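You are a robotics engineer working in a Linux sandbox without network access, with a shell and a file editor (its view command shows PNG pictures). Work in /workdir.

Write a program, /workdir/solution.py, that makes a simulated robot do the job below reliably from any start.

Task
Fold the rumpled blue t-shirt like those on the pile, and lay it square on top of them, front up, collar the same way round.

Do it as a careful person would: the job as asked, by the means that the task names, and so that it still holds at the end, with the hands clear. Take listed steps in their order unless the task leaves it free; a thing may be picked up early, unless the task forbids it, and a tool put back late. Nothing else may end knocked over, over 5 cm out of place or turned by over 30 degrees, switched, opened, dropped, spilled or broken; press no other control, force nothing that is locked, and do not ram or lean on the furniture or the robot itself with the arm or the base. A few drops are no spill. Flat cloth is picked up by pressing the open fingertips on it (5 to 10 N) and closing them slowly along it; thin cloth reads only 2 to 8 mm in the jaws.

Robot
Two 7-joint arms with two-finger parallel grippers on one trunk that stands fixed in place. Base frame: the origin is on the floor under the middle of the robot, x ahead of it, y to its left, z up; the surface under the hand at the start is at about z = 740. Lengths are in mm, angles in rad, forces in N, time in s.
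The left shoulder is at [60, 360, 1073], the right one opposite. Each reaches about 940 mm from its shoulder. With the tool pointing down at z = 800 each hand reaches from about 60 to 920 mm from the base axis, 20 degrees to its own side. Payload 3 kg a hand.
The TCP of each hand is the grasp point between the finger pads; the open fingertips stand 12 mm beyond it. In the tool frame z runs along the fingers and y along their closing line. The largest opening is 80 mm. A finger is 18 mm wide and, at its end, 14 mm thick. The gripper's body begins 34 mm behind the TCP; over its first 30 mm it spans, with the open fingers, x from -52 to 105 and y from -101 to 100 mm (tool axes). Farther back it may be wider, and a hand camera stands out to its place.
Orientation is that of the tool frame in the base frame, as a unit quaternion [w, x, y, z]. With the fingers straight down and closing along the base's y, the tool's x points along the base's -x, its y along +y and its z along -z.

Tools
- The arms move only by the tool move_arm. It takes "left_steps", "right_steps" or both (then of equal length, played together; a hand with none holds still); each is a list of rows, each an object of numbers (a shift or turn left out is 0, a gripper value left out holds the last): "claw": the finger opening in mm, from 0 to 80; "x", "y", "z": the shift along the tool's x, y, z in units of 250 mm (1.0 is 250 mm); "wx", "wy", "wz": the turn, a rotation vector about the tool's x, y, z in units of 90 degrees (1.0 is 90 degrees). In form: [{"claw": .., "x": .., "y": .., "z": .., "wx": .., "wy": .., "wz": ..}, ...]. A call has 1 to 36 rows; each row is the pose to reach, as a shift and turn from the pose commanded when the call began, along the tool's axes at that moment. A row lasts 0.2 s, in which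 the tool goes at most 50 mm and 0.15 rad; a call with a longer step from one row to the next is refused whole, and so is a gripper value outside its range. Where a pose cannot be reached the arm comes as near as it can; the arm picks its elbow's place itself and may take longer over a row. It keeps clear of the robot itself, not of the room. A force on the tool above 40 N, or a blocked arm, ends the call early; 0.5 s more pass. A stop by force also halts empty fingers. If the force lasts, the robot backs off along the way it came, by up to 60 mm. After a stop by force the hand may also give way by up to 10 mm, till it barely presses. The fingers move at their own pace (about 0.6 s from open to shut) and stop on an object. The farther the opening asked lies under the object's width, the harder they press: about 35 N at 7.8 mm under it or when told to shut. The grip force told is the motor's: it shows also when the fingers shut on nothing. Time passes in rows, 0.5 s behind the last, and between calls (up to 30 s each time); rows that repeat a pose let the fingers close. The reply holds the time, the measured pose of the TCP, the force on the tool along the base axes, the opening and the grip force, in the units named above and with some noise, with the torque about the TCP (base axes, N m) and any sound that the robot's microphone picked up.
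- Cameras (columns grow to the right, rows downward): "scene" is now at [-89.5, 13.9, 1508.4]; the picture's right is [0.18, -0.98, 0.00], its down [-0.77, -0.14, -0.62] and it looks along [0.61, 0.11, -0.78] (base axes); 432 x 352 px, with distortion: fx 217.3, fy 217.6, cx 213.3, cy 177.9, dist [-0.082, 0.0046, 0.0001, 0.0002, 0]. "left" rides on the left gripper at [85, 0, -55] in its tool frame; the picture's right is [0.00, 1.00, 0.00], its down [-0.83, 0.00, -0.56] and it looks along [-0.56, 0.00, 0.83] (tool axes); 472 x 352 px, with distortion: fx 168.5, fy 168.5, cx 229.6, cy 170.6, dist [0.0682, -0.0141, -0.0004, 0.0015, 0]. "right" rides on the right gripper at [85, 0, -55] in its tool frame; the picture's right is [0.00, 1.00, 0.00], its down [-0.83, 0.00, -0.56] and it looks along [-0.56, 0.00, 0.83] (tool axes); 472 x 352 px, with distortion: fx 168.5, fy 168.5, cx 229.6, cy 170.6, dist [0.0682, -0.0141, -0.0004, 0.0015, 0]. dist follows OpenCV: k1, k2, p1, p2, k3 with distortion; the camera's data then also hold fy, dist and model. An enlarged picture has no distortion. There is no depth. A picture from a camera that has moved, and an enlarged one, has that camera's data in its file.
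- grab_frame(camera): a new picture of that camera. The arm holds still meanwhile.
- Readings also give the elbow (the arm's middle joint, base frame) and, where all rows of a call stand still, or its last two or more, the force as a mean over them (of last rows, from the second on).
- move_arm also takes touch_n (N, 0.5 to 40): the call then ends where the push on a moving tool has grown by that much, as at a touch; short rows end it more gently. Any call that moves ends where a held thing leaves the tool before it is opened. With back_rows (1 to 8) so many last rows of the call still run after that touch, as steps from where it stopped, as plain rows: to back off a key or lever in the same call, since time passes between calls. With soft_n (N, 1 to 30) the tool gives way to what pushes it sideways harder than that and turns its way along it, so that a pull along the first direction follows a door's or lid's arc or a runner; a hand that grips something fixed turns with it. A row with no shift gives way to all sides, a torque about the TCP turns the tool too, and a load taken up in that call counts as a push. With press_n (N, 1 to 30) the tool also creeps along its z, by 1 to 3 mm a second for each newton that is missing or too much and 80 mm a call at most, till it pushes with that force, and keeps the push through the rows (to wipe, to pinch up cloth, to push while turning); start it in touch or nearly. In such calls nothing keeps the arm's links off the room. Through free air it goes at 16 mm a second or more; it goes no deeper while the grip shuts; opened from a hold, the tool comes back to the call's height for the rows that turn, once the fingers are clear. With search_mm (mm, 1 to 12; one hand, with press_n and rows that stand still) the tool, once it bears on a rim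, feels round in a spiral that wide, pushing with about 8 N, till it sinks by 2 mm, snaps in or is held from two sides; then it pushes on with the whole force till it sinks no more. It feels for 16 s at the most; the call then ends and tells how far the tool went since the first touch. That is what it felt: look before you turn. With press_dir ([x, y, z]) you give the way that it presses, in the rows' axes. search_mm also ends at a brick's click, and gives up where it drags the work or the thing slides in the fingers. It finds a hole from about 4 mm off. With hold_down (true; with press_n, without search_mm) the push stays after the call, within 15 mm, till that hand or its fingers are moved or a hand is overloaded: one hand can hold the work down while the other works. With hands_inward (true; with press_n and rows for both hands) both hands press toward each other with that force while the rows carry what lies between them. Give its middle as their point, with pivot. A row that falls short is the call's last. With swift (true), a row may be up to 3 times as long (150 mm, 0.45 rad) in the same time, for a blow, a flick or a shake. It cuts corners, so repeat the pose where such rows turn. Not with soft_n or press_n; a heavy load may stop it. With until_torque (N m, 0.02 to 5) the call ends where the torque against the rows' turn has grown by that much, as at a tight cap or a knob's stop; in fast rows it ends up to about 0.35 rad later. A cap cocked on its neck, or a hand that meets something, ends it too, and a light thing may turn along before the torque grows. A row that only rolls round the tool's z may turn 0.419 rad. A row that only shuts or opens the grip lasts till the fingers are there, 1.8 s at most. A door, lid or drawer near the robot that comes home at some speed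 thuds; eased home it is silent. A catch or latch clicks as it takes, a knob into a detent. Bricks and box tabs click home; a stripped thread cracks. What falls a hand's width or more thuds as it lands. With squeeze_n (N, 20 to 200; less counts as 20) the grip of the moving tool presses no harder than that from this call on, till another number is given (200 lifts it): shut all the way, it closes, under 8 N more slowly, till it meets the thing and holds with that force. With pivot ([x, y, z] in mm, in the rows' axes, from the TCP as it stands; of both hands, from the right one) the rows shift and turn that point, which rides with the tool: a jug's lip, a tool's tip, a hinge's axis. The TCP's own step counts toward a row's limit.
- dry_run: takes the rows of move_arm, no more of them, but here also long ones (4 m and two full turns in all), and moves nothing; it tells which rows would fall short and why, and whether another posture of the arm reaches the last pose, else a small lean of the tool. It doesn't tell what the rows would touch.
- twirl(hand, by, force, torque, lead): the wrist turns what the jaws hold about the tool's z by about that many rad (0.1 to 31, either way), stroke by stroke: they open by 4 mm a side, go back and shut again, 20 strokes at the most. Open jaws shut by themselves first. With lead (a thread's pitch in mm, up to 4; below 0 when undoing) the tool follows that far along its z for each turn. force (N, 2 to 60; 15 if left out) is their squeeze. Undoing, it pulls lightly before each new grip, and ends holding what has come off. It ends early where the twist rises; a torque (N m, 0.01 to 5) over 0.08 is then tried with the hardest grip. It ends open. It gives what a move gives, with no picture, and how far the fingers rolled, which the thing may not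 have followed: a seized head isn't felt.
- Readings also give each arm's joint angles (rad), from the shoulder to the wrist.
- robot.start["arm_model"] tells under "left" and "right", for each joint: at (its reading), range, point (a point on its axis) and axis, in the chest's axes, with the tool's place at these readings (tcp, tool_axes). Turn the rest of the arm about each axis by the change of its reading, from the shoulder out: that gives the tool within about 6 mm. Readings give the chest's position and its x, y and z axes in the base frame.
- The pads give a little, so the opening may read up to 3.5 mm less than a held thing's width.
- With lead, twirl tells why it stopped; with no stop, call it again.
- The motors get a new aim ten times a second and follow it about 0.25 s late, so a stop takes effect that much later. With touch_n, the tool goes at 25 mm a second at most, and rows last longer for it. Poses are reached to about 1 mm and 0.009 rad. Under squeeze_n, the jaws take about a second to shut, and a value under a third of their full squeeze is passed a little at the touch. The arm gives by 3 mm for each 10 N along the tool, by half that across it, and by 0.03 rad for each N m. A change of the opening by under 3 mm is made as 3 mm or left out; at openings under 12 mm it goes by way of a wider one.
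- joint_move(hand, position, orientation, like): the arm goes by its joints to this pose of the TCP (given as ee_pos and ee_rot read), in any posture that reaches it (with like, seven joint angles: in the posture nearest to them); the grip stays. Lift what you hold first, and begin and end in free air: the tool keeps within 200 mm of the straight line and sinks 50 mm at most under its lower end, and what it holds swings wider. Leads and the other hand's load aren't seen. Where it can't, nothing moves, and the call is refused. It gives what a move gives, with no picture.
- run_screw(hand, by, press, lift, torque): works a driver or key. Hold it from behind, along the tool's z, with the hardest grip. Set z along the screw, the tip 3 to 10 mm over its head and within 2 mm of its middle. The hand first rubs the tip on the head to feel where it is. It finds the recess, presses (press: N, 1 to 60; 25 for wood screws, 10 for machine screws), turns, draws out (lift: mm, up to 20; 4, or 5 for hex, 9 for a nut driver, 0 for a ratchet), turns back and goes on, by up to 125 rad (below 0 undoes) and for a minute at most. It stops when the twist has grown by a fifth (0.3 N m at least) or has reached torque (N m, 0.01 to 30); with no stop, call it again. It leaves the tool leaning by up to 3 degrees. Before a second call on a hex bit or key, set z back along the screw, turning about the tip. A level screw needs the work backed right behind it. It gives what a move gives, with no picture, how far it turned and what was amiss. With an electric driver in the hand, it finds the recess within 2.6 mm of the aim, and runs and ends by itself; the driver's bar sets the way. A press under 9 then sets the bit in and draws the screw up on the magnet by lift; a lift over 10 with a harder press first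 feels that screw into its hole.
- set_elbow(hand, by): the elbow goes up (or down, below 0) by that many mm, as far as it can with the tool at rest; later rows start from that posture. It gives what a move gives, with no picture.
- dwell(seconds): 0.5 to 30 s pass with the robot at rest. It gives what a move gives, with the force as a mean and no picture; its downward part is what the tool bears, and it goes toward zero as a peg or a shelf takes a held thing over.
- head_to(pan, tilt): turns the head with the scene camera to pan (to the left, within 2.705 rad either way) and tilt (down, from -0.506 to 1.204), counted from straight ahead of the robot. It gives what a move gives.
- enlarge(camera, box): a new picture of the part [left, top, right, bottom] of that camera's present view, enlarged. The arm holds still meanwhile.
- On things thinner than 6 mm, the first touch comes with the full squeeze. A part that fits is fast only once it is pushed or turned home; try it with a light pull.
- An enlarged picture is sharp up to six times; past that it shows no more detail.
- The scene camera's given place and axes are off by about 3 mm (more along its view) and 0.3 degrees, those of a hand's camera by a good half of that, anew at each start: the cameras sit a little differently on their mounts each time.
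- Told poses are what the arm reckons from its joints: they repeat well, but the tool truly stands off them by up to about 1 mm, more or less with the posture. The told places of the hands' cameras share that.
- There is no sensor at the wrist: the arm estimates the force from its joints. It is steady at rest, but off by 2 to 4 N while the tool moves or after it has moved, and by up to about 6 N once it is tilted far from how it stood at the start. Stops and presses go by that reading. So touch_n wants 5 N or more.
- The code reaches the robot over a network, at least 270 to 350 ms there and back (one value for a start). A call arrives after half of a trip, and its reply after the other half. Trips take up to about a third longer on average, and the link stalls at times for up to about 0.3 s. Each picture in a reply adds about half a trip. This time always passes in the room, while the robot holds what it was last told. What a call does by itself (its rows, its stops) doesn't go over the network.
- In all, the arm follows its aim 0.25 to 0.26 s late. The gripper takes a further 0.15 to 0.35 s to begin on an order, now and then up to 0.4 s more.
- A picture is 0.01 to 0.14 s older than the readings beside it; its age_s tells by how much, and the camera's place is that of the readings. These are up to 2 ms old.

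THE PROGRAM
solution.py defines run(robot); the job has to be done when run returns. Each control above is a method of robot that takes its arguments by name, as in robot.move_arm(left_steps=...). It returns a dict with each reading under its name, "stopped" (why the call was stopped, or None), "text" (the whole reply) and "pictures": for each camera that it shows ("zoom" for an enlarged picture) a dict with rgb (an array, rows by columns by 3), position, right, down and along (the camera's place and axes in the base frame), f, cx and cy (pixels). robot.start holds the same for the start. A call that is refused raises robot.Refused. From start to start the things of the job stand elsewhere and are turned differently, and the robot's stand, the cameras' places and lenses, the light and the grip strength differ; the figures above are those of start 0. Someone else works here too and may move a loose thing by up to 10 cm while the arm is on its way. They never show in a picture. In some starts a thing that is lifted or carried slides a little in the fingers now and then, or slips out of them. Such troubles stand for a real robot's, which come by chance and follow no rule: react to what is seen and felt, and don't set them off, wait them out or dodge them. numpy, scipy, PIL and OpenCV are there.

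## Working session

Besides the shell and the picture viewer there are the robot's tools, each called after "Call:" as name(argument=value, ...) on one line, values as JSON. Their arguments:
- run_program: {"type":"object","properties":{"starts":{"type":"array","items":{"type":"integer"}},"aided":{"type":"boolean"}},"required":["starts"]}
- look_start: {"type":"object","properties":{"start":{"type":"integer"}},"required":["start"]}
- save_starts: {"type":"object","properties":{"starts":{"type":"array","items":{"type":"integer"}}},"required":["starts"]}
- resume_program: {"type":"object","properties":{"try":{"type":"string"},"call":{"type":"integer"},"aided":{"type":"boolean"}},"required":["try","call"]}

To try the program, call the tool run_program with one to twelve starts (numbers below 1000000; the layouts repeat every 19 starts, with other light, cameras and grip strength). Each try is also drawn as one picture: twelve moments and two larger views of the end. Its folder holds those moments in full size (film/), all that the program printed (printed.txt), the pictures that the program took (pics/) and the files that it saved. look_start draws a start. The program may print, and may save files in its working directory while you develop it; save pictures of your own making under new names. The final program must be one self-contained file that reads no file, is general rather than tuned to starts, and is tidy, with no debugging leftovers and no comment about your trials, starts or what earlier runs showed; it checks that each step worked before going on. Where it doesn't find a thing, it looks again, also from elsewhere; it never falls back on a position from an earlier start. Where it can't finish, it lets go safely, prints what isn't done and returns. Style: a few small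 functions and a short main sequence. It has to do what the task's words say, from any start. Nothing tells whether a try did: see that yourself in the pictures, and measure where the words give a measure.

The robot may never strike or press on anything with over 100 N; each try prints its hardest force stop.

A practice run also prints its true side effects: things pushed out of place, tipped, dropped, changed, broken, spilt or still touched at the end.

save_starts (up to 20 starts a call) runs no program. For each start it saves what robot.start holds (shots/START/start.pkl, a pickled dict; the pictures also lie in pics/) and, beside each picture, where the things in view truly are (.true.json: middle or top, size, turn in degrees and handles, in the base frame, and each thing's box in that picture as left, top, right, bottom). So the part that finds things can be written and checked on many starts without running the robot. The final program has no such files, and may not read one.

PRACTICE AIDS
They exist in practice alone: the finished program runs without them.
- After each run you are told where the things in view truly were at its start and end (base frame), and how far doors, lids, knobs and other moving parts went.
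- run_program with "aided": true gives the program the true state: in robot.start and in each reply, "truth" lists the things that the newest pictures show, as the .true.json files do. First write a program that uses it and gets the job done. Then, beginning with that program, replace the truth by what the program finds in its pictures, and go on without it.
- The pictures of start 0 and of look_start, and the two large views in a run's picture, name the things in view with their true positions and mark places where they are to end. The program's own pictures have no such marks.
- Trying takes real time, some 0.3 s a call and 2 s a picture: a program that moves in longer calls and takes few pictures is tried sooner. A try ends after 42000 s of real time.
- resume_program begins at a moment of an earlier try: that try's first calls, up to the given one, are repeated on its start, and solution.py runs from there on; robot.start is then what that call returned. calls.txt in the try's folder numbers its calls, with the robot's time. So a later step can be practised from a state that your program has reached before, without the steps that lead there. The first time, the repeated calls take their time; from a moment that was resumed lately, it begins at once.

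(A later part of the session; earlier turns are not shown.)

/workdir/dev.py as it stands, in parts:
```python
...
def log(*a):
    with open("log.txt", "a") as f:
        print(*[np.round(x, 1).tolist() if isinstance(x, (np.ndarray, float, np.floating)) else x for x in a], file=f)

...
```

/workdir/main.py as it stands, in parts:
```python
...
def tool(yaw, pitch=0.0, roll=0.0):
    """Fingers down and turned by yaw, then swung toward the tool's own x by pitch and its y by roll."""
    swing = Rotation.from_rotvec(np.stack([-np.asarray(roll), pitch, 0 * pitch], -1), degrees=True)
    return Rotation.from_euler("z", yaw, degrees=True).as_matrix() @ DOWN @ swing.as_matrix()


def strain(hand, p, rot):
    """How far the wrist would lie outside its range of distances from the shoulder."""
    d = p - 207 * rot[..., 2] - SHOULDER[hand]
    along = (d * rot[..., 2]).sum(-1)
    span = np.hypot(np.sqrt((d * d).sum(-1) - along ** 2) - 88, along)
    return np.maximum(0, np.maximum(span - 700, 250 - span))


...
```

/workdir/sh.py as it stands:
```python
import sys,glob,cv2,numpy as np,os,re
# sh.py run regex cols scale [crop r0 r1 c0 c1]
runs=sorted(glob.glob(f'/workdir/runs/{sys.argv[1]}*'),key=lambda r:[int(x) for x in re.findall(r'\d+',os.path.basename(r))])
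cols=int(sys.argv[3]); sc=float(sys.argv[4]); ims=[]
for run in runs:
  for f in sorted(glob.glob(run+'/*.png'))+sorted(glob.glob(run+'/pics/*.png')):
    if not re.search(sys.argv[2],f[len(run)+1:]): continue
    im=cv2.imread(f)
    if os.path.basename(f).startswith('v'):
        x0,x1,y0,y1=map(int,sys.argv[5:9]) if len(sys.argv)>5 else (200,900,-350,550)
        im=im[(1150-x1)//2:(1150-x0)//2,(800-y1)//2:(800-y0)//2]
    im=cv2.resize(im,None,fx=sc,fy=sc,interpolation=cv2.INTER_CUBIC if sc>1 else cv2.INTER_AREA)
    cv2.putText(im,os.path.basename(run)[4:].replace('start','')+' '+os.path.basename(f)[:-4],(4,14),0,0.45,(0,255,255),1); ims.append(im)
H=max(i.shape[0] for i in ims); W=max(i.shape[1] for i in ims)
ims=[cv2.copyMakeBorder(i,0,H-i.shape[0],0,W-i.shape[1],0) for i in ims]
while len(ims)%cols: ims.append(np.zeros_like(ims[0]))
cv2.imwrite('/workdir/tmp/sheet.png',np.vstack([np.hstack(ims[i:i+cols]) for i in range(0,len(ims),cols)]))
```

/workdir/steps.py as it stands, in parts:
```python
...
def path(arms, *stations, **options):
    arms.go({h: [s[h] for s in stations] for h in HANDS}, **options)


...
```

View /workdir/tmp/sheet.png

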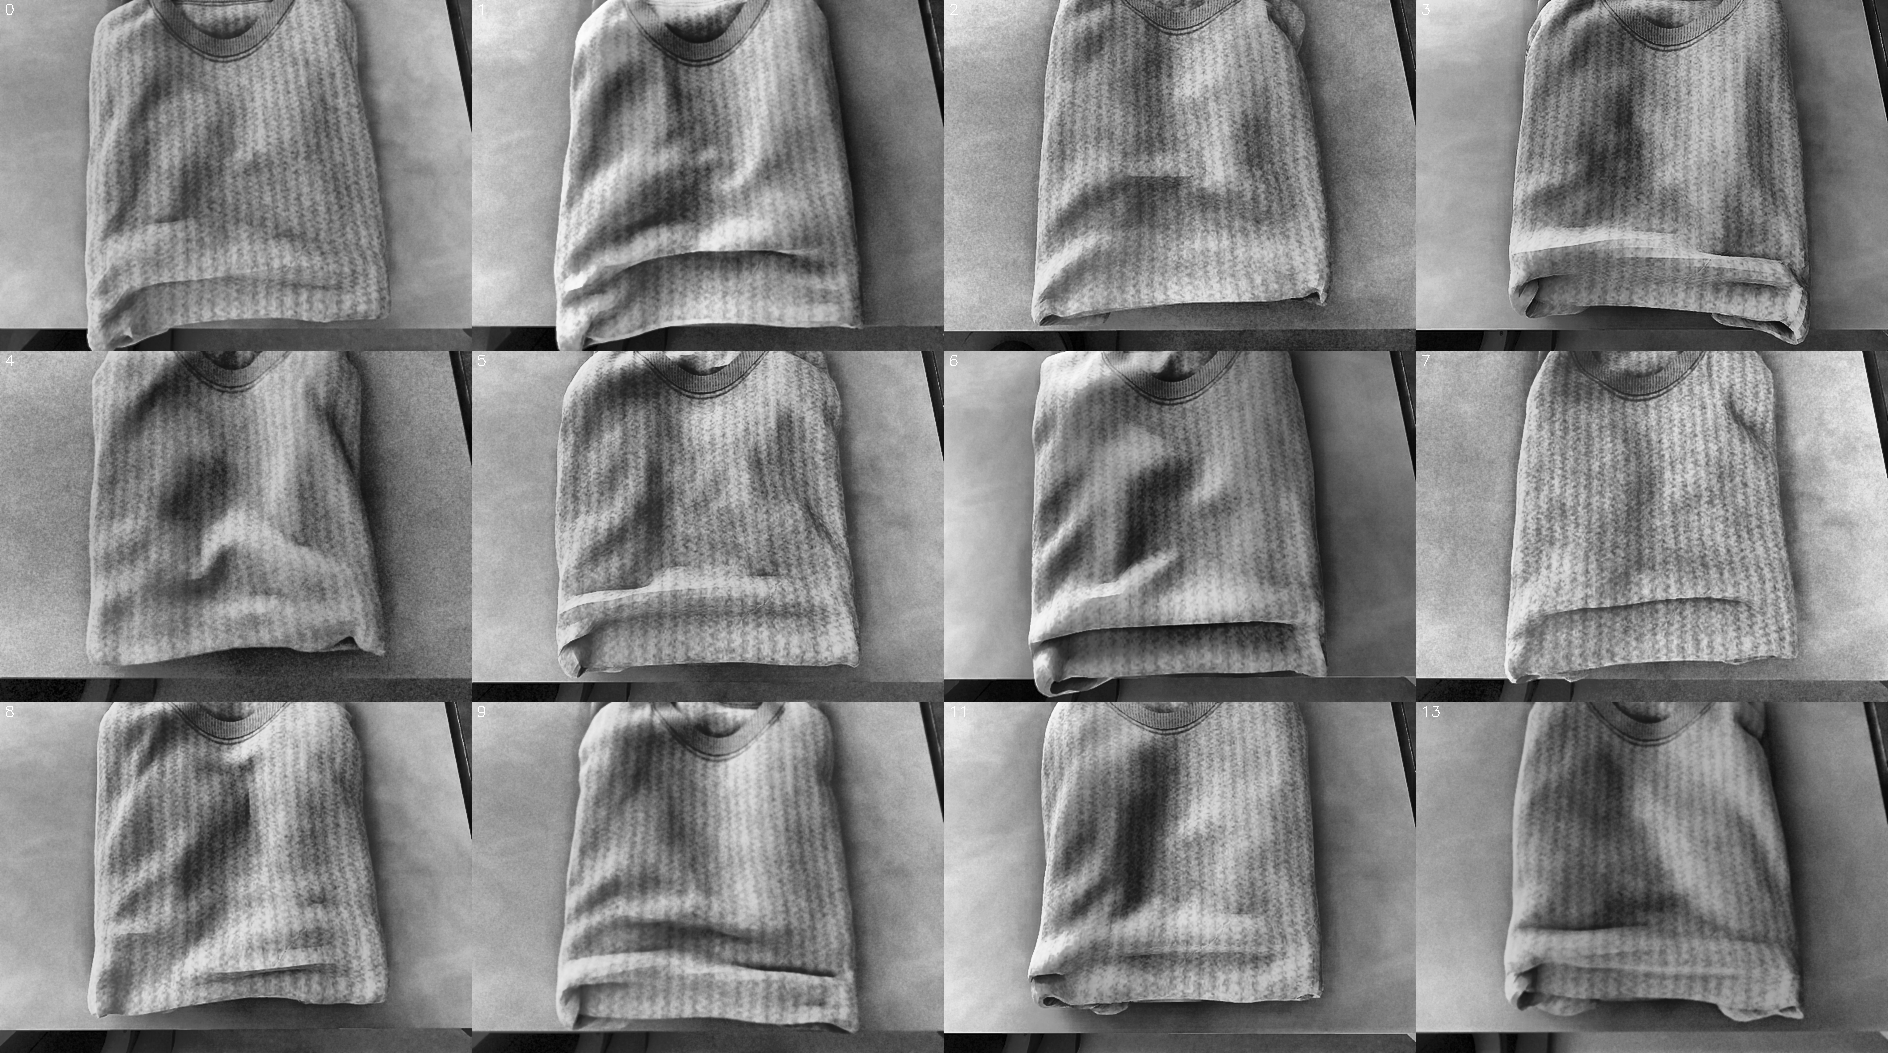

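```bash
cd /workdir && python3 - <<'EOF'
import glob,re,numpy as np
P={0:(524,-384),1:(474,-334),2:(574,-384),3:(474,-484),11:(474,-484),4:(474,-434),5:(474,-434),7:(474,-434),6:(474,-384),8:(474,-384),9:(474,-384),13:(524,-484)}
for r in sorted(glob.glob('runs/022*'),key=lambda r:int(r.split('start')[1])):
    s=int(r.split('start')[1]); L=[l for l in open(r+'/log.txt') if 'truth' in l and 'neck' in l]
    out=[]
    for l in L[-6:]:
        a=np.array(eval(l[l.index('own_corners')+12:l.index(', lies_open')])); n=np.array(eval(re.search(r'neck: (\[[^]]*\])',l).group(1)))
        out.append(str((a[2:]-n).tolist()).replace(' ',''))
    print(s,out[0],*out[2:4],out[-1], 'hem',(a[:2]-n).tolist())
EOF
python3 sh.py 022 'v\d+_package' 6 1.3 230 760 -150 350
```

```text
0 [[114,-15,23],[120,34,21]] [[-46,-10,122],[-43,26,128]] [[-178,-70,-1],[-170,57,0]] [[-152,-82,-1],[-146,39,7]] hem [[-104, 37, 0], [-68, -73, -1]]
1 [[104,-12,27],[120,13,15]] [[-72,-76,96],[-29,28,135]] [[-163,-97,-1],[-178,52,-1]] [[-120,-114,-1],[-161,35,9]] hem [[-104, 57, 0], [-70, -69, 16]]
2 [[91,-4,26],[109,45,20]] [[-50,-10,92],[-66,63,119]] [[-154,-16,1],[-182,84,-1]] [[-142,-17,2],[-166,75,-1]] hem [[-120, 52, 0], [-84, -42, 14]]
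3 [[89,-10,25],[111,22,18]] [[-92,-43,89],[-82,56,120]] [[-178,-71,4],[-160,80,4]] [[-138,-57,-1],[-132,93,1]] hem [[-97, 68, 0], [-104, -60, 31]]
4 [[87,-15,21],[94,12,20]] [[-72,-16,96],[-59,33,102]] [[-155,-48,-1],[-160,48,-1]] [[-131,-51,-1],[-140,44,4]] hem [[-111, 81, 0], [-89, -36, 10]]
5 [[103,1,26],[146,-2,37]] [[-40,-1,98],[-55,105,113]] [[-140,-11,-1],[-169,136,-9]] [[-132,-10,0],[-161,136,-10]] hem [[-118, 68, 0], [-87, -65, 10]]
6 [[97,-11,26],[96,31,25]] [[-72,-50,100],[-34,11,107]] [[-163,-99,-1],[-161,35,-1]] [[-133,-97,1],[-141,25,4]] hem [[-99, 62, 0], [-80, -55, 9]]
7 [[104,-21,21],[109,9,18]] [[-49,-3,119],[-28,13,134]] [[-183,-31,-1],[-190,27,-1]] [[-154,-41,-1],[-173,4,8]] hem [[-120, 19, 0], [-84, -69, 0]]
8 [[103,-1,31],[100,17,28]] [[-50,-18,100],[-37,8,114]] [[-162,-67,-1],[-162,28,-1]] [[-150,-65,-1],[-151,28,-1]] hem [[-108, 64, 0], [-75, -67, 21]]
9 [[80,3,26],[111,34,13]] [[-78,-43,81],[-55,28,127]] [[-141,-49,0],[-174,51,-1]] [[-112,-34,-1],[-148,60,2]] hem [[-105, 70, 0], [-81, -67, 34]]
11 [[99,0,27],[128,-6,43]] [[-66,-4,107],[-65,90,110]] [[-186,-46,15],[-185,112,15]] [[-167,-54,1],[-165,104,-1]] hem [[-107, 8, 0], [-92, -85, 0]]
13 [[119,2,9],[95,19,14]] [[-96,-4,140],[-73,120,103]] [[-205,-42,6],[-166,109,1]] [[-193,-41,5],[-153,110,-1]] hem [[-77, 28, -1], [-65, -32, 0]]
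```

View /workdir/tmp/sheet.png

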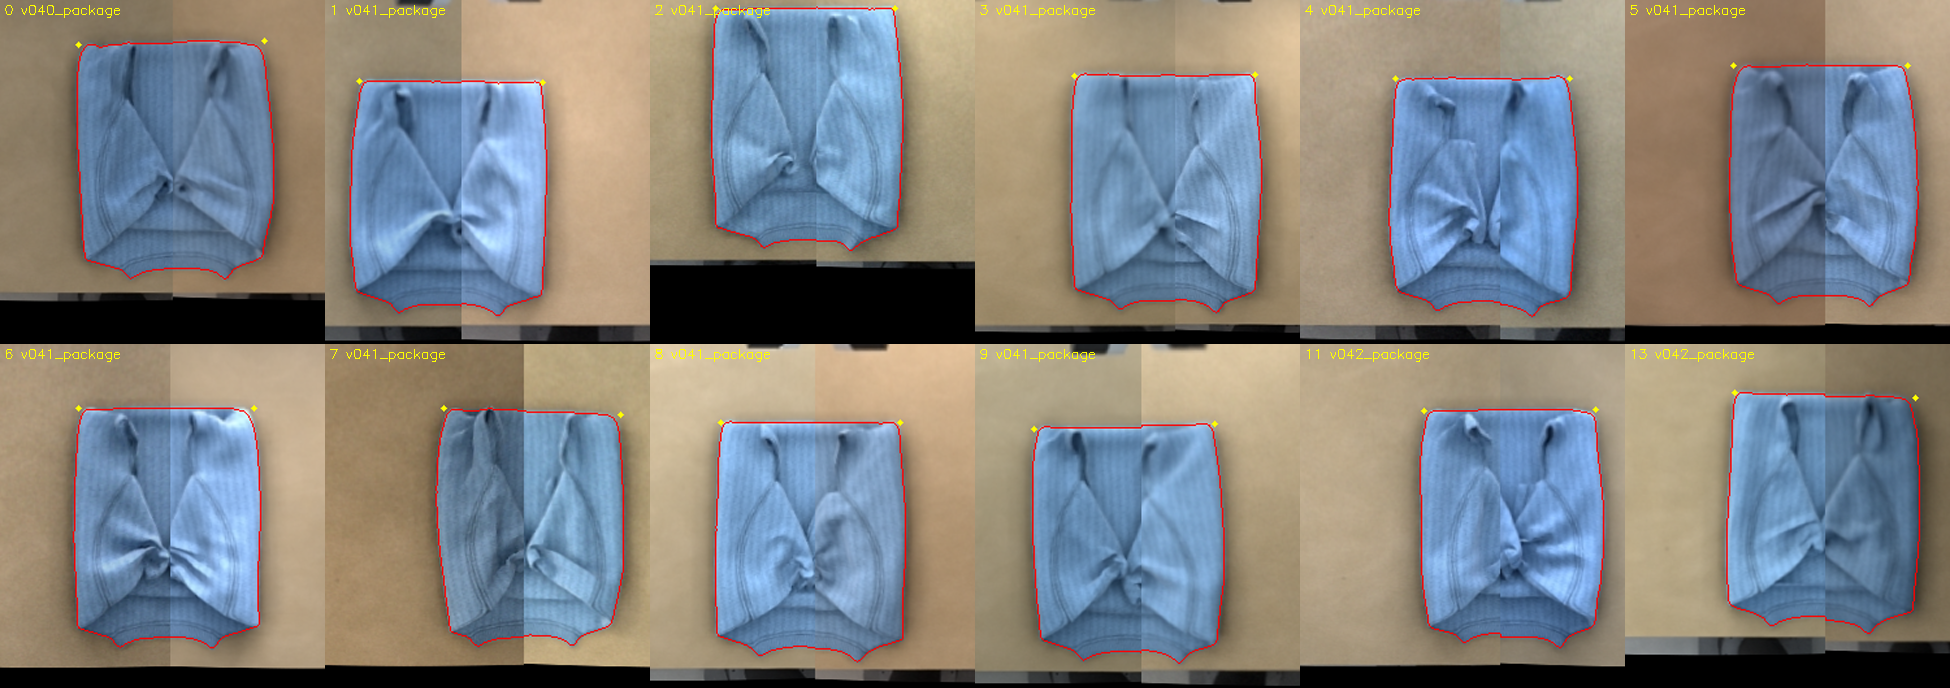

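```bash
cd /workdir && cat kin.py && python3 -c "
import pickle
s=pickle.load(open('shots/3/start.pkl','rb'))
for h in ('left','right'):
    m=s['arm_model'][h]
    print(h,[ (j['range']) for j in (m['joints'] if 'joints' in m else m)])
print(s.keys())
"; sed -e 's/ F[-0-9.]* o[0-9.]*//g' runs/023_start3/log.txt | grep -E '^#(10|12|15|16|17|19|21|24) ' | cut -c1-200
```

```text
import numpy as np, pickle
from scipy.spatial.transform import Rotation as Rot
from scipy.optimize import least_squares
from lib import tool
M=pickle.load(open('/workdir/shots/0/start.pkl','rb'))['arm_model']
C=np.array([0,0,1073.])
def fk(h,q):
    m=M[h]; R=np.eye(3); t=np.zeros(3); pts=[]
    for i in range(7):
        p=R@np.array(m['point'][i])+t; a=R@np.array(m['axis'][i]); pts.append(p+C)
        D=Rot.from_rotvec(a/np.linalg.norm(a)*(q[i]-m['at'][i])).as_matrix()
        R=D@R; t=D@(t-p)+p
    return R@np.array(m['tcp'])+t+C, R@np.array(m['tool_axes']).T, np.array(pts)
def ik(h,p,R,q0,fix=None):
    rg=np.array(M[h]['range'])
    def f(q):
        P,Rr,_=fk(h,q)
        e=[*(P-p),*(300*Rot.from_matrix(Rr@R.T).as_rotvec()),*(0.3*(q-q0))]
        if fix: e.append(200*(q[fix[0]]-fix[1]))
        return e
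    s=least_squares(f,np.clip(q0,rg[:,0]+.02,rg[:,1]-.02),bounds=(rg[:,0],rg[:,1]))
    return s.x,np.linalg.norm(s.fun[:6])
if __name__=='__main__':
    np.set_printoptions(precision=2,suppress=True,linewidth=150)
    for p in ([291,355,830],[291,355,755],[330,240,830]):
      for q1 in (0,-0.6,-1.0,-1.4,-1.8,-2.2):
        q,e=ik('left',np.array(p),tool(-135),np.array([q1,0.5,-q1*0.6,2.8,0.0,0.5,-2.]),fix=(0,q1))
        pts=fk('left',q)[2]
        print(p,q,round(e,1),'elbow',pts[3].round(),'wrist',pts[4].round())
#10 move_arm t=109.9/598 l[629,169,803] q[0.1,0.6,0.2,2.0,0.4,0.6,-1.6] r[630,-37,804] q[0.4,0.7,0.1,1.8,0.3,0.7,-1.3]
#12 move_arm t=120.3/744 l[607,166,760] q[0.1,0.7,0.2,1.9,0.3,0.8,-1.6] r[606,-36,759] q[0.4,0.8,0.1,1.7,0.3,0.9,-1.3]
#15 move_arm t=127.3/846 l[555,-316,1172] q[0.7,0.6,0.4,1.2,-0.2,0.7,-0.5] r[563,-532,1177] q[0.0,-0.2,-0.4,2.0,0.2,1.2,-2.0]
#16 move_arm t=129.3/869 l[558,-360,1177] q[0.8,0.8,0.3,0.9,-0.3,0.7,-0.5] r[564,-578,1178] q[0.0,-0.1,-0.5,1.9,0.2,1.2,-2.1]
#17 move_arm t=131.1/889 l[626,-357,1146] q[0.8,0.9,0.2,0.9,-0.4,0.3,-0.4] r[631,-575,1151] q[0.0,0.0,-0.5,1.9,0.4,1.0,-2.2]
#19 move_arm t=135.3/939 l[478,-371,990] q[1.0,0.9,0.2,1.1,-0.4,0.8,-0.3] r[482,-584,990] q[-0.0,-0.2,-0.5,2.5,0.4,0.6,-2.5]
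#21 move_arm t=138.8/991 l[333,-381,813] q[1.0,1.0,0.3,1.3,-0.2,0.6,-0.2] r[335,-594,814] q[-0.2,0.1,-0.5,2.7,0.5,0.4,-2.7]
#24 move_arm t=143.7/1062 l[282,-382,815] q[1.0,1.0,0.3,1.4,-0.3,0.6,-0.2] r[283,-596,814] q[-0.2,0.1,-0.6,2.8,0.4,0.4,-2.7]Traceback (most recent call last):
  File "<string>", line 6, in <module>
    print(h,[ (j['range']) for j in (m['joints'] if 'joints' in m else m)])
               ~^^^^^^^^^
TypeError: string indices must be integers, not 'str'
```

```bash
cd /workdir && cat > tmp/k1.py <<'EOF'
import sys; sys.path.insert(0,'/workdir')
import numpy as np, kin
from main import tool
np.set_printoptions(precision=2,suppress=True,linewidth=170)
print(kin.M['left']['range'])
def chain(h,yaw,seq,q):
    for name,p,pitch,roll in seq:
        R=tool(yaw,float(pitch),float(roll)); P=np.array(p,float)-12*R[:,2]
        q,e=kin.ik(h,P,R,q); pts=kin.fk(h,q)[2]
        print(f'{h} {name:7s}',p,pitch,roll,q,'e %.0f'%e,'elbow',pts[3].round(),'wrist',pts[4].round(),'z',R[:,2])
for a in (35,):
  for px,py in ((474,-484),(524,-484),(474,-334),(574,-384)):
    print('--- pile',px,py,'a',a)
    # left: yaw +90, tool y = ? 
    chain('left',90,[('pick',(px+135,160,748),a,18),('up',(520,120,1160),a,0),('mid',(540,py/2+100,1160),a,0),('hang',(px+166,py+104,1130),a+10,-20),('lay',(px,py+104,980),a,-20),('end',(px-135,py+104,800),a,-20),('end',(px-135,py+104,800),a,-45)],np.array([.1,.7,.2,1.9,.3,.8,1.5]))
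    chain('right',-90,[('pick',(px+135,-40,748),a,-18),('hang',(px+166,py-104,1130),a,20),('end',(px-135,py-104,800),a,20),('end',(px-135,py-104,800),a,45)],np.array([.4,.8,.1,1.7,.3,.9,1.8]))
EOF
python3 tmp/k1.py
```

```text
[[-2.86234, 2.86234], [-1.72788, 1.72788], [-2.86234, 2.86234], [0.10472, 3.03687], [-2.86234, 2.86234], [-0.57596, 3.12414], [-3.64774, 2.07694]]
--- pile 474 -484 a 35
left pick    (609, 160, 748) 35 18 [-0.13  0.79  0.34  1.86  0.55  0.85  1.28] e 0 elbow [ 341.  369. 1239.] wrist [595. 270. 956.] z [-0.29 -0.56 -0.77]
left up      (520, 120, 1160) 35 0 [-0.04 -0.26  0.3   2.18  0.74  1.15  1.54] e 0 elbow [  55.  335. 1399.] wrist [ 432.  243. 1341.] z [-0.   -0.57 -0.82]
left mid     (540, -142.0, 1160) 35 0 [0.32 0.2  0.43 1.73 0.48 0.86 2.05] e 0 elbow [ 179.  284. 1368.] wrist [ 462.   17. 1316.] z [-0.   -0.57 -0.82]
left hang    (640, -380, 1130) 45 -20 [ 1.19  1.25 -1.2   0.56  1.57  0.89  2.08] e 17 elbow [ 245.  101. 1143.] wrist [ 497. -193. 1211.] z [ 0.31 -0.69 -0.65]
left lay     (474, -380, 980) 35 -20 [ 1.81  1.21 -1.2   1.31  1.53  0.72  1.96] e 0 elbow [  63.   45. 1158.] wrist [ 331. -238. 1102.] z [ 0.32 -0.56 -0.76]
left end     (339, -380, 800) 35 -20 [ 2.02  1.36 -1.    1.44  1.79  0.43  1.87] e 0 elbow [ -15.   43. 1094.] wrist [ 192. -244.  925.] z [ 0.32 -0.56 -0.76]
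left end     (339, -380, 800) 35 -45 [ 2.07  1.5  -0.96  1.42  1.57 -0.02  2.08] e 19 elbow [ -33.   48. 1047.] wrist [ 158. -230.  846.] z [ 0.66 -0.51 -0.54]
right pick    (609, -40, 748) 35 -18 [0.09 0.86 0.32 1.73 0.63 0.8  1.4 ] e 0 elbow [ 347. -307. 1220.] wrist [ 591. -159.  951.] z [-0.29  0.56 -0.77]
right hang    (640, -588, 1130) 35 20 [-0.5   0.2  -0.09  1.72  0.74  1.36  0.77] e 0 elbow [ 183. -436. 1366.] wrist [ 506. -653. 1313.] z [ 0.32  0.56 -0.76]
right end     (339, -588, 800) 35 20 [-0.7   0.25 -0.22  2.58  0.94  0.91 -0.17] e 0 elbow [ 168. -474. 1360.] wrist [ 274. -641. 1021.] z [ 0.32  0.56 -0.76]
right end     (339, -588, 800) 35 45 [-0.86  0.32 -0.22  2.62  1.31  1.1  -0.69] e 0 elbow [ 161. -504. 1348.] wrist [ 219. -657.  991.] z [ 0.66  0.51 -0.54]
--- pile 524 -484 a 35
left pick    (659, 160, 748) 35 18 [-0.11  0.9   0.32  1.64  0.49  0.95  1.34] e 0 elbow [ 357.  366. 1208.] wrist [643. 275. 953.] z [-0.29 -0.56 -0.77]
left up      (520, 120, 1160) 35 0 [-0.02 -0.26  0.28  2.18  0.74  1.15  1.54] e 0 elbow [  55.  337. 1399.] wrist [ 432.  243. 1341.] z [-0.   -0.57 -0.82]
left mid     (540, -142.0, 1160) 35 0 [0.34 0.2  0.41 1.73 0.49 0.86 2.04] e 0 elbow [ 178.  283. 1368.] wrist [ 462.   17. 1316.] z [-0.   -0.57 -0.82]
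left hang    (690, -380, 1130) 45 -20 [ 1.05  1.22 -0.87  0.47  1.28  0.8   2.08] e 46 elbow [ 271.  118. 1131.] wrist [ 525. -174. 1201.] z [ 0.31 -0.69 -0.65]
left lay     (524, -380, 980) 35 -20 [ 1.56  1.1  -0.9   1.16  1.24  0.61  2.01] e 0 elbow [ 128.   56. 1172.] wrist [ 382. -235. 1100.] z [ 0.32 -0.56 -0.76]
left end     (389, -380, 800) 35 -20 [ 1.74  1.21 -0.69  1.35  1.51  0.26  1.82] e 0 elbow [  58.   38. 1126.] wrist [ 241. -248.  928.] z [ 0.32 -0.56 -0.76]
left end     (389, -380, 800) 35 -45 [ 1.98  1.55 -1.    1.33  1.57  0.03  2.08] e 12 elbow [  -1.   42. 1034.] wrist [ 204. -236.  847.] z [ 0.66 -0.51 -0.54]
right pick    (659, -40, 748) 35 -18 [0.11 0.97 0.29 1.51 0.56 0.91 1.46] e 0 elbow [ 361. -303. 1187.] wrist [ 640. -164.  948.] z [-0.29  0.56 -0.77]
right hang    (690, -588, 1130) 35 20 [-0.52  0.34 -0.02  1.53  0.73  1.36  0.83] e 0 elbow [ 218. -453. 1343.] wrist [ 552. -656. 1309.] z [ 0.32  0.56 -0.76]
right end     (389, -588, 800) 35 20 [-0.7   0.3  -0.13  2.49  0.98  0.89 -0.1 ] e 0 elbow [ 184. -478. 1351.] wrist [ 318. -640. 1019.] z [ 0.32  0.56 -0.76]
right end     (389, -588, 800) 35 45 [-0.84  0.35 -0.12  2.55  1.39  1.06 -0.63] e 0 elbow [ 176. -504. 1342.] wrist [ 265. -653.  990.] z [ 0.66  0.51 -0.54]
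--- pile 474 -334 a 35
left pick    (609, 160, 748) 35 18 [-0.13  0.79  0.34  1.86  0.55  0.85  1.28] e 0 elbow [ 341.  369. 1239.] wrist [595. 270. 956.] z [-0.29 -0.56 -0.77]
left up      (520, 120, 1160) 35 0 [-0.04 -0.26  0.3   2.18  0.74  1.15  1.54] e 0 elbow [  55.  335. 1399.] wrist [ 432.  243. 1341.] z [-0.   -0.57 -0.82]
left mid     (540, -67.0, 1160) 35 0 [0.16 0.05 0.46 1.89 0.6  0.91 1.89] e 0 elbow [ 143.  309. 1385.] wrist [ 456.   81. 1324.] z [-0.   -0.57 -0.82]
left hang    (640, -230, 1130) 45 -20 [0.51 0.54 0.35 1.48 0.39 0.37 1.99] e 0 elbow [ 247.  224. 1304.] wrist [ 502.  -63. 1223.] z [ 0.31 -0.69 -0.65]
left lay     (474, -230, 980) 35 -20 [0.98 0.41 0.04 2.   0.51 0.03 2.08] e 0 elbow [ 170.  191. 1330.] wrist [ 336.  -80. 1098.] z [ 0.32 -0.56 -0.76]
left end     (339, -230, 800) 35 -20 [ 0.94  0.74  0.33  2.13  0.56 -0.49  2.08] e 0 elbow [ 198.  125. 1253.] wrist [201. -80. 918.] z [ 0.32 -0.56 -0.76]
left end     (339, -230, 800) 35 -45 [ 1.72  0.94 -0.34  1.96  1.04 -0.58  2.08] e 24 elbow [  41.   58. 1195.] wrist [ 144. -119.  860.] z [ 0.66 -0.51 -0.54]
right pick    (609, -40, 748) 35 -18 [0.09 0.86 0.32 1.73 0.63 0.8  1.4 ] e 0 elbow [ 347. -307. 1220.] wrist [ 591. -159.  951.] z [-0.29  0.56 -0.77]
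right hang    (640, -438, 1130) 35 20 [-0.27 -0.01 -0.05  2.01  0.78  1.13  0.9 ] e 0 elbow [ 136. -386. 1390.] wrist [ 499. -509. 1306.] z [ 0.32  0.56 -0.76]
right end     (339, -438, 800) 35 20 [-0.39  0.06 -0.15  2.89  1.33  0.74 -0.23] e 0 elbow [ 149. -410. 1383.] wrist [ 279. -493. 1022.] z [ 0.32  0.56 -0.76]
right end     (339, -438, 800) 35 45 [-0.51  0.16 -0.23  2.94  1.71  1.02 -0.85] e 0 elbow [ 163. -440. 1372.] wrist [ 228. -517.  993.] z [ 0.66  0.51 -0.54]
--- pile 574 -384 a 35
left pick    (709, 160, 748) 35 18 [-0.08  1.04  0.29  1.37  0.44  1.07  1.41] e 0 elbow [ 373.  360. 1166.] wrist [691. 280. 951.] z [-0.29 -0.56 -0.77]
left up      (520, 120, 1160) 35 0 [ 0.01 -0.26  0.26  2.18  0.73  1.15  1.54] e 0 elbow [  56.  339. 1399.] wrist [ 432.  244. 1341.] z [-0.   -0.57 -0.82]
left mid     (540, -92.0, 1160) 35 0 [0.25 0.1  0.42 1.84 0.57 0.89 1.94] e 0 elbow [ 154.  301. 1380.] wrist [ 458.   60. 1321.] z [-0.   -0.57 -0.82]
left hang    (740, -280, 1130) 45 -20 [ 0.72  1.12 -0.03  0.47  0.5   0.79  2.08] e 13 elbow [ 303.  151. 1137.] wrist [ 595. -100. 1214.] z [ 0.31 -0.69 -0.65]
left lay     (574, -280, 980) 35 -20 [ 0.97  0.68 -0.07  1.54  0.51  0.25  2.05] e 0 elbow [ 213.  146. 1267.] wrist [ 434. -132. 1099.] z [ 0.32 -0.56 -0.76]
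left end     (439, -280, 800) 35 -20 [ 0.96  0.86  0.18  1.8   0.49 -0.25  2.07] e 0 elbow [ 216.  111. 1216.] wrist [ 301. -130.  918.] z [ 0.32 -0.56 -0.76]
left end     (439, -280, 800) 35 -45 [ 1.39  1.05 -0.19  1.69  0.82 -0.58  2.01] e 0 elbow [ 132.   54. 1161.] wrist [ 245. -154.  847.] z [ 0.66 -0.51 -0.54]
right pick    (709, -40, 748) 35 -18 [0.13 1.12 0.27 1.22 0.5  1.04 1.53] e 0 elbow [ 374. -298. 1140.] wrist [ 689. -169.  945.] z [-0.29  0.56 -0.77]
right hang    (740, -488, 1130) 35 20 [-0.38  0.34  0.03  1.55  0.74  1.22  0.96] e 0 elbow [ 230. -426. 1344.] wrist [ 597. -562. 1302.] z [ 0.32  0.56 -0.76]
right end     (439, -488, 800) 35 20 [-0.5   0.25 -0.03  2.58  1.22  0.77 -0.06] e 0 elbow [ 198. -438. 1359.] wrist [ 365. -540. 1018.] z [ 0.32  0.56 -0.76]
right end     (439, -488, 800) 35 45 [-0.6   0.29 -0.05  2.66  1.71  0.97 -0.68] e 0 elbow [ 198. -459. 1352.] wrist [ 318. -556.  991.] z [ 0.66  0.51 -0.54]
```

```bash
cd /workdir && cat > tmp/k2.py <<'EOF'
import sys; sys.path.insert(0,'/workdir')
import numpy as np, kin
from main import tool,strain
np.set_printoptions(precision=2,suppress=True,linewidth=170)
def pose(hand,p,yaw,pitches,rolls,liked,w):
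    a, b = np.meshgrid(np.arange(pitches[0], pitches[1] + 1, 2.0), np.arange(rolls[0], rolls[1] + 1, 2.0))
    a, b = a.ravel(), b.ravel(); rots = tool(yaw, a, b); places = p - 12 * rots[..., 2]
    s=strain(hand, places, rots); i = np.argmin(s + 0.1 * np.hypot(w*(a - liked[0]), b - liked[1]))
    return a[i],b[i],s[i],places[i],rots[i]
for px,py in ((474,-334),(474,-384),(524,-384),(474,-434),(574,-384),(524,-434),(474,-484),(524,-484)):
  for w in (1,3,6):
    out=[];q=np.array([.7,.6,.4,1.2,-.2,.7,-.5])
    for dx,z in ((161,1148),(104,1090),(11,990),(-54,920)):
        a,b,s,P,R=pose('left',np.array([px+dx,py+107,z],float),-90,(-70,-16),(-80,80),(-16,20),w)
        q,e=kin.ik('left',P,R,q); out.append('(%d,%d s%.0f e%.0f q6 %.1f)'%(a,b,s,e,q[5]))
    print(px,py,w,*out)
EOF
python3 tmp/k2.py
```

```text
474 -334 1 (-16,20 s0 e0 q6 1.0) (-16,20 s0 e0 q6 0.8) (-16,20 s0 e0 q6 0.5) (-16,20 s0 e0 q6 0.4)
474 -334 3 (-16,20 s0 e0 q6 1.0) (-16,20 s0 e0 q6 0.8) (-16,20 s0 e0 q6 0.5) (-16,20 s0 e0 q6 0.4)
474 -334 6 (-16,20 s0 e0 q6 1.0) (-16,20 s0 e0 q6 0.8) (-16,20 s0 e0 q6 0.5) (-16,20 s0 e0 q6 0.4)
474 -384 1 (-22,24 s0 e0 q6 0.9) (-16,20 s0 e0 q6 0.9) (-16,20 s0 e0 q6 0.6) (-16,20 s0 e0 q6 0.4)
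474 -384 3 (-18,30 s0 e0 q6 0.9) (-16,20 s0 e0 q6 0.9) (-16,20 s0 e0 q6 0.6) (-16,20 s0 e0 q6 0.4)
474 -384 6 (-16,32 s0 e0 q6 0.9) (-16,20 s0 e0 q6 0.9) (-16,20 s0 e0 q6 0.6) (-16,20 s0 e0 q6 0.4)
524 -384 1 (-30,32 s0 e0 q6 0.6) (-18,20 s0 e0 q6 0.9) (-16,20 s0 e0 q6 0.6) (-16,20 s0 e0 q6 0.5)
524 -384 3 (-18,46 s0 e0 q6 0.7) (-16,22 s0 e0 q6 1.0) (-16,20 s0 e0 q6 0.6) (-16,20 s0 e0 q6 0.5)
524 -384 6 (-16,48 s0 e0 q6 0.7) (-16,22 s0 e0 q6 1.0) (-16,20 s0 e0 q6 0.6) (-16,20 s0 e0 q6 0.5)
474 -434 1 (-30,34 s0 e0 q6 0.6) (-20,22 s0 e0 q6 0.9) (-16,20 s0 e0 q6 0.7) (-16,20 s0 e0 q6 0.5)
474 -434 3 (-20,48 s0 e0 q6 0.7) (-16,26 s0 e0 q6 0.9) (-16,20 s0 e0 q6 0.7) (-16,20 s0 e0 q6 0.5)
474 -434 6 (-16,54 s0 e0 q6 0.7) (-16,26 s0 e0 q6 0.9) (-16,20 s0 e0 q6 0.7) (-16,20 s0 e0 q6 0.5)
574 -384 1 (-44,46 s0 e0 q6 0.2) (-26,26 s0 e0 q6 0.7) (-16,20 s0 e0 q6 0.7) (-16,20 s0 e0 q6 0.5)
574 -384 3 (-26,66 s0 e0 q6 0.3) (-18,36 s0 e0 q6 0.7) (-16,20 s0 e0 q6 0.7) (-16,20 s0 e0 q6 0.5)
574 -384 6 (-20,78 s0 e0 q6 0.4) (-16,38 s0 e0 q6 0.8) (-16,20 s0 e0 q6 0.7) (-16,20 s0 e0 q6 0.5)
524 -434 1 (-44,46 s0 e0 q6 0.2) (-28,26 s0 e0 q6 0.7) (-16,20 s0 e0 q6 0.7) (-16,20 s0 e0 q6 0.6)
524 -434 3 (-30,68 s0 e0 q6 0.3) (-18,40 s0 e0 q6 0.7) (-16,20 s0 e0 q6 0.7) (-16,20 s0 e0 q6 0.6)
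524 -434 6 (-26,80 s0 e0 q6 0.4) (-18,40 s0 e0 q6 0.8) (-16,20 s0 e0 q6 0.8) (-16,20 s0 e0 q6 0.6)
474 -484 1 (-54,48 s2 e0 q6 -0.0) (-32,28 s0 e0 q6 0.6) (-16,20 s0 e0 q6 0.8) (-16,20 s0 e0 q6 0.6)
474 -484 3 (-42,68 s2 e0 q6 0.2) (-22,44 s0 e0 q6 0.7) (-16,20 s0 e0 q6 0.8) (-16,20 s0 e0 q6 0.6)
474 -484 6 (-34,76 s5 e0 q6 0.4) (-18,52 s0 e0 q6 0.7) (-16,20 s0 e0 q6 0.8) (-16,20 s0 e0 q6 0.7)
524 -484 1 (-52,50 s33 e14 q6 0.2) (-42,42 s0 e0 q6 0.2) (-20,22 s0 e0 q6 0.7) (-16,20 s0 e0 q6 0.7)
524 -484 3 (-38,72 s34 e15 q6 0.2) (-32,62 s0 e0 q6 0.2) (-16,28 s0 e0 q6 0.8) (-16,20 s0 e0 q6 0.7)
524 -484 6 (-32,78 s36 e16 q6 0.3) (-30,70 s0 e7 q6 0.6) (-16,28 s0 e7 q6 1.2) (-16,20 s0 e28 q6 1.2)
```

```bash
cd /workdir && python3 sum.py 022 | cut -c1-260
```

```text
0: wipe:9,open:24 P 366 302 285 edges [[147,147,152,150,147],[-138,-149,-150,-146,-139]] o8.5/8.2 skew -4.1 far [165.8,10.9] done [-22.4, 8.0] 386.2 304.9 
     necks [695,-383,802][687,-383,781][677,-381,781][660,-371,781] sleeves [508,-453,780][514,-332,788] top_z: 823
1: wipe:13,open:24 P 360 302 282 edges [[147,152,150,149,140],[-145,-148,-150,-147,-142]] o9.0/7.6 skew 1.4 far [165.9,4.6] done [-21.1, 4.0] 380.6 296.2 
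     necks [651,-334,801][644,-339,781][626,-338,781][600,-322,781] sleeves [480,-436,780][439,-287,790] top_z: 824
2: wipe:17,open:24 !!stopped in row 5 (right hand): the held thing left the tool; the commanded pose is now the P 374 294 276 edges [[141,144,146,143,141],[-141,-146,-148,-145,-139]] o8.6/6.5 skew -0.9 far [165.9,6.8] done [-6.4, -0.8] 372.0 296.0 
     necks [745,-389,799][752,-398,781][737,-393,781][735,-392,781] sleeves [593,-409,783][569,-317,780] top_z: 835
3: wipe:9,open:40 P 366 293 278 edges [[146,148,148,147,145],[-136,-140,-144,-141,-135]] o8.1/6.7 skew -4.3 far [165.9,10.1] done [-16.8, -5.4] 377.1 302.0 
     necks [687,-494,803][662,-495,776][634,-494,781][621,-510,781] sleeves [483,-567,780][489,-417,782] top_z: 825
4: wipe:13,open:40 P 370 290 268 edges [[139,145,145,141,139],[-135,-141,-143,-139,-133]] o8.0/7.6 skew -3.1 far [165.8,10.0] done [-5.7, 8.0] 357.7 310.5 
     necks [675,-431,804][651,-438,781][628,-436,781][627,-436,781] sleeves [496,-487,780][487,-392,785] top_z: 828
5: wipe:17,open:40 P 372 290 269 edges [[139,143,144,142,138],[-135,-143,-144,-140,-132]] o7.6/7.6 skew -3.1 far [165.8,10.2] done [-8.1, 6.5] 358.3 319.3 
     necks [639,-430,798][634,-428,781][626,-429,781][626,-428,781] sleeves [494,-438,781][465,-292,771] top_z: 826
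6: wipe:9,open:24 P 368 288 270 edges [[138,142,141,139,137],[-140,-142,-145,-143,-137]] o7.4/7.4 skew -0.1 far [165.9,6.1] done [-16.8, 7.1] 377.6 305.2 
     necks [649,-374,803][654,-373,781][632,-374,781][615,-374,781] sleeves [482,-471,782][474,-349,785] top_z: 821
7: wipe:13,open:24 P 366 288 272 edges [[126,136,143,145,139],[-138,-146,-144,-139,-133]] o8.5/8.2 skew -3.1 far [165.9,9.0] done [-14.4, 0.7] 364.7 287.6 
     necks [665,-443,797][659,-437,781][640,-433,781][626,-419,781] sleeves [472,-460,780][453,-415,789] top_z: 821
8: wipe:17,open:24 P 368 292 276 edges [[140,142,142,138,136],[-146,-148,-150,-146,-142]] o7.8/7.0 skew 4.0 far [166.0,3.3] done [-4.3, 3.6] 354.5 300.3 
     necks [659,-382,800][646,-378,781][634,-380,781] sleeves [484,-445,780][483,-352,780] top_z: 834
9: wipe:9,open:40 P 368 294 276 edges [[140,145,147,145,142],[-138,-146,-147,-143,-138]] o8.4/7.7 skew -1.9 far [165.9,7.7] done [-13.2, 1.3] 370.0 290.0 
     necks [658,-378,806][643,-382,781][627,-383,781][612,-397,781] sleeves [500,-431,780][464,-337,783] top_z: 830
11: wipe:13,open:40 P 366 282 264 edges [[134,138,137,139,132],[-134,-142,-143,-137,-132]] o8.3/8.5 skew -0.3 far [166.0,4.6] done [3.2, -0.7] 362.4 305.3 
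     necks [675,-478,795][669,-481,765][643,-471,781] sleeves [476,-525,782][478,-367,780] top_z: 826
13: wipe:17,open:40 P 366 296 278 edges [[144,146,146,144,142],[-146,-148,-148,-144,-137]] o7.5/8.5 skew -2.3 far [156.4,21.1] done [-10.8, 4.5] 362.8 290.1 
     necks [697,-481,802][687,-479,781][674,-481,781] sleeves [481,-522,786][521,-371,780] top_z: 828
```

Call:
save_starts(starts=[22,41,60,79,24,43,62,81,32,51,70,89,20,39,58,77])

```text
shots/22: start.pkl, pics/000_scene.true.json, pics/000_right.true.json, pics/000_left.true.json
shots/41: start.pkl, pics/000_scene.true.json, pics/000_right.true.json, pics/000_left.true.json
shots/60: start.pkl, pics/000_scene.true.json, pics/000_right.true.json, pics/000_left.true.json
shots/79: start.pkl, pics/000_scene.true.json, pics/000_right.true.json, pics/000_left.true.json
shots/24: start.pkl, pics/000_scene.true.json, pics/000_right.true.json, pics/000_left.true.json
shots/43: start.pkl, pics/000_scene.true.json, pics/000_right.true.json, pics/000_left.true.json
shots/62: start.pkl, pics/000_scene.true.json, pics/000_right.true.json, pics/000_left.true.json
shots/81: start.pkl, pics/000_scene.true.json, pics/000_right.true.json, pics/000_left.true.json
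shots/32: start.pkl, pics/000_scene.true.json, pics/000_right.true.json, pics/000_left.true.json
shots/51: start.pkl, pics/000_scene.true.json, pics/000_right.true.json, pics/000_left.true.json
shots/70: start.pkl, pics/000_scene.true.json, pics/000_right.true.json, pics/000_left.true.json
shots/89: start.pkl, pics/000_scene.true.json, pics/000_right.true.json, pics/000_left.true.json
shots/20: start.pkl, pics/000_scene.true.json, pics/000_right.true.json, pics/000_left.true.json
shots/39: start.pkl, pics/000_scene.true.json, pics/000_right.true.json, pics/000_left.true.json
shots/58: start.pkl, pics/000_scene.true.json, pics/000_right.true.json, pics/000_left.true.json
shots/77: start.pkl, pics/000_scene.true.json, pics/000_right.true.json, pics/000_left.true.json
```

```bash
cd /workdir && python3 - <<'EOF'
import pickle,json,glob,os
for s in sorted(int(os.path.basename(d)) for d in glob.glob('shots/*')):
    if s<19 and s not in (1,3,5,13): continue
    st=pickle.load(open(f'shots/{s}/start.pkl','rb')); t=json.load(open(f'shots/{s}/pics/000_scene.true.json'))['things']
    print(s,s%19,round(st['pictures']['scene']['f'],1),round(st['left_ee_pos'][0]),t[0]['own_corners'][:2],t[0]['neck'],[(x['centre'],x['yaw']) for x in t[1:]])
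EOF
```

```text
1 1 243.0 429 [[289.0, 362.0, 742.0], [300.0, -79.0, 741.0]] [697.0, 125.0, 742.0] [([474.0, -334.0, 769.0], -89.0), ([491.0, -329.0, 749.0], -91.0)]
3 3 228.1 511 [[337.0, 253.0, 742.0], [305.0, -187.0, 741.0]] [720.0, -23.0, 742.0] [([474.0, -484.0, 769.0], -89.0), ([491.0, -479.0, 749.0], -91.0)]
5 5 205.6 610 [[287.0, 271.0, 742.0], [296.0, -171.0, 741.0]] [694.0, 31.0, 742.0] [([474.0, -434.0, 769.0], -89.0), ([491.0, -429.0, 749.0], -91.0)]
13 13 231.9 628 [[361.0, 193.0, 742.0], [395.0, -247.0, 741.0]] [781.0, -23.0, 742.0] [([524.0, -484.0, 769.0], -89.0), ([541.0, -479.0, 749.0], -91.0)]
19 0 219.1 474 [[332.0, 305.0, 742.0], [336.0, -136.0, 741.0]] [736.0, 60.0, 742.0] [([524.0, -384.0, 769.0], -89.0), ([541.0, -379.0, 749.0], -91.0)]
20 1 240.7 593 [[289.0, 362.0, 742.0], [300.0, -79.0, 741.0]] [697.0, 125.0, 742.0] [([474.0, -334.0, 769.0], -89.0), ([491.0, -329.0, 749.0], -91.0)]
22 3 250.2 495 [[337.0, 253.0, 742.0], [305.0, -187.0, 741.0]] [720.0, -23.0, 742.0] [([474.0, -484.0, 769.0], -89.0), ([491.0, -479.0, 749.0], -91.0)]
24 5 225.4 558 [[287.0, 271.0, 742.0], [296.0, -171.0, 741.0]] [694.0, 31.0, 742.0] [([474.0, -434.0, 769.0], -89.0), ([491.0, -429.0, 749.0], -91.0)]
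32 13 206.5 601 [[361.0, 193.0, 742.0], [395.0, -247.0, 741.0]] [781.0, -23.0, 742.0] [([524.0, -484.0, 769.0], -89.0), ([541.0, -479.0, 749.0], -91.0)]
39 1 229.0 455 [[289.0, 362.0, 742.0], [300.0, -79.0, 741.0]] [697.0, 125.0, 742.0] [([474.0, -334.0, 769.0], -89.0), ([491.0, -329.0, 749.0], -91.0)]
41 3 217.7 602 [[337.0, 253.0, 742.0], [305.0, -187.0, 741.0]] [720.0, -23.0, 742.0] [([474.0, -484.0, 769.0], -89.0), ([491.0, -479.0, 749.0], -91.0)]
43 5 215.3 566 [[287.0, 271.0, 742.0], [296.0, -171.0, 741.0]] [694.0, 31.0, 742.0] [([474.0, -434.0, 769.0], -89.0), ([491.0, -429.0, 749.0], -91.0)]
51 13 218.6 542 [[361.0, 193.0, 742.0], [395.0, -247.0, 741.0]] [781.0, -23.0, 742.0] [([524.0, -484.0, 769.0], -89.0), ([541.0, -479.0, 749.0], -91.0)]
58 1 247.5 453 [[289.0, 362.0, 742.0], [300.0, -79.0, 741.0]] [697.0, 125.0, 742.0] [([474.0, -334.0, 769.0], -89.0), ([491.0, -329.0, 749.0], -91.0)]
60 3 254.5 641 [[337.0, 253.0, 742.0], [305.0, -187.0, 741.0]] [720.0, -23.0, 742.0] [([474.0, -484.0, 769.0], -89.0), ([491.0, -479.0, 749.0], -91.0)]
62 5 212.1 609 [[287.0, 271.0, 742.0], [296.0, -171.0, 741.0]] [694.0, 31.0, 742.0] [([474.0, -434.0, 769.0], -89.0), ([491.0, -429.0, 749.0], -91.0)]
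70 13 215.9 670 [[361.0, 193.0, 742.0], [395.0, -247.0, 741.0]] [781.0, -23.0, 742.0] [([524.0, -484.0, 769.0], -89.0), ([541.0, -479.0, 749.0], -91.0)]
77 1 248.3 556 [[289.0, 362.0, 742.0], [300.0, -79.0, 741.0]] [697.0, 125.0, 742.0] [([474.0, -334.0, 769.0], -89.0), ([491.0, -329.0, 749.0], -91.0)]
79 3 245.9 485 [[337.0, 253.0, 742.0], [305.0, -187.0, 741.0]] [720.0, -23.0, 742.0] [([474.0, -484.0, 769.0], -89.0), ([491.0, -479.0, 749.0], -91.0)]
81 5 227.5 613 [[287.0, 271.0, 742.0], [296.0, -171.0, 741.0]] [694.0, 31.0, 742.0] [([474.0, -434.0, 769.0], -89.0), ([491.0, -429.0, 749.0], -91.0)]
89 13 254.7 544 [[361.0, 193.0, 742.0], [395.0, -247.0, 741.0]] [781.0, -23.0, 742.0] [([524.0, -484.0, 769.0], -89.0), ([541.0, -479.0, 749.0], -91.0)]
```

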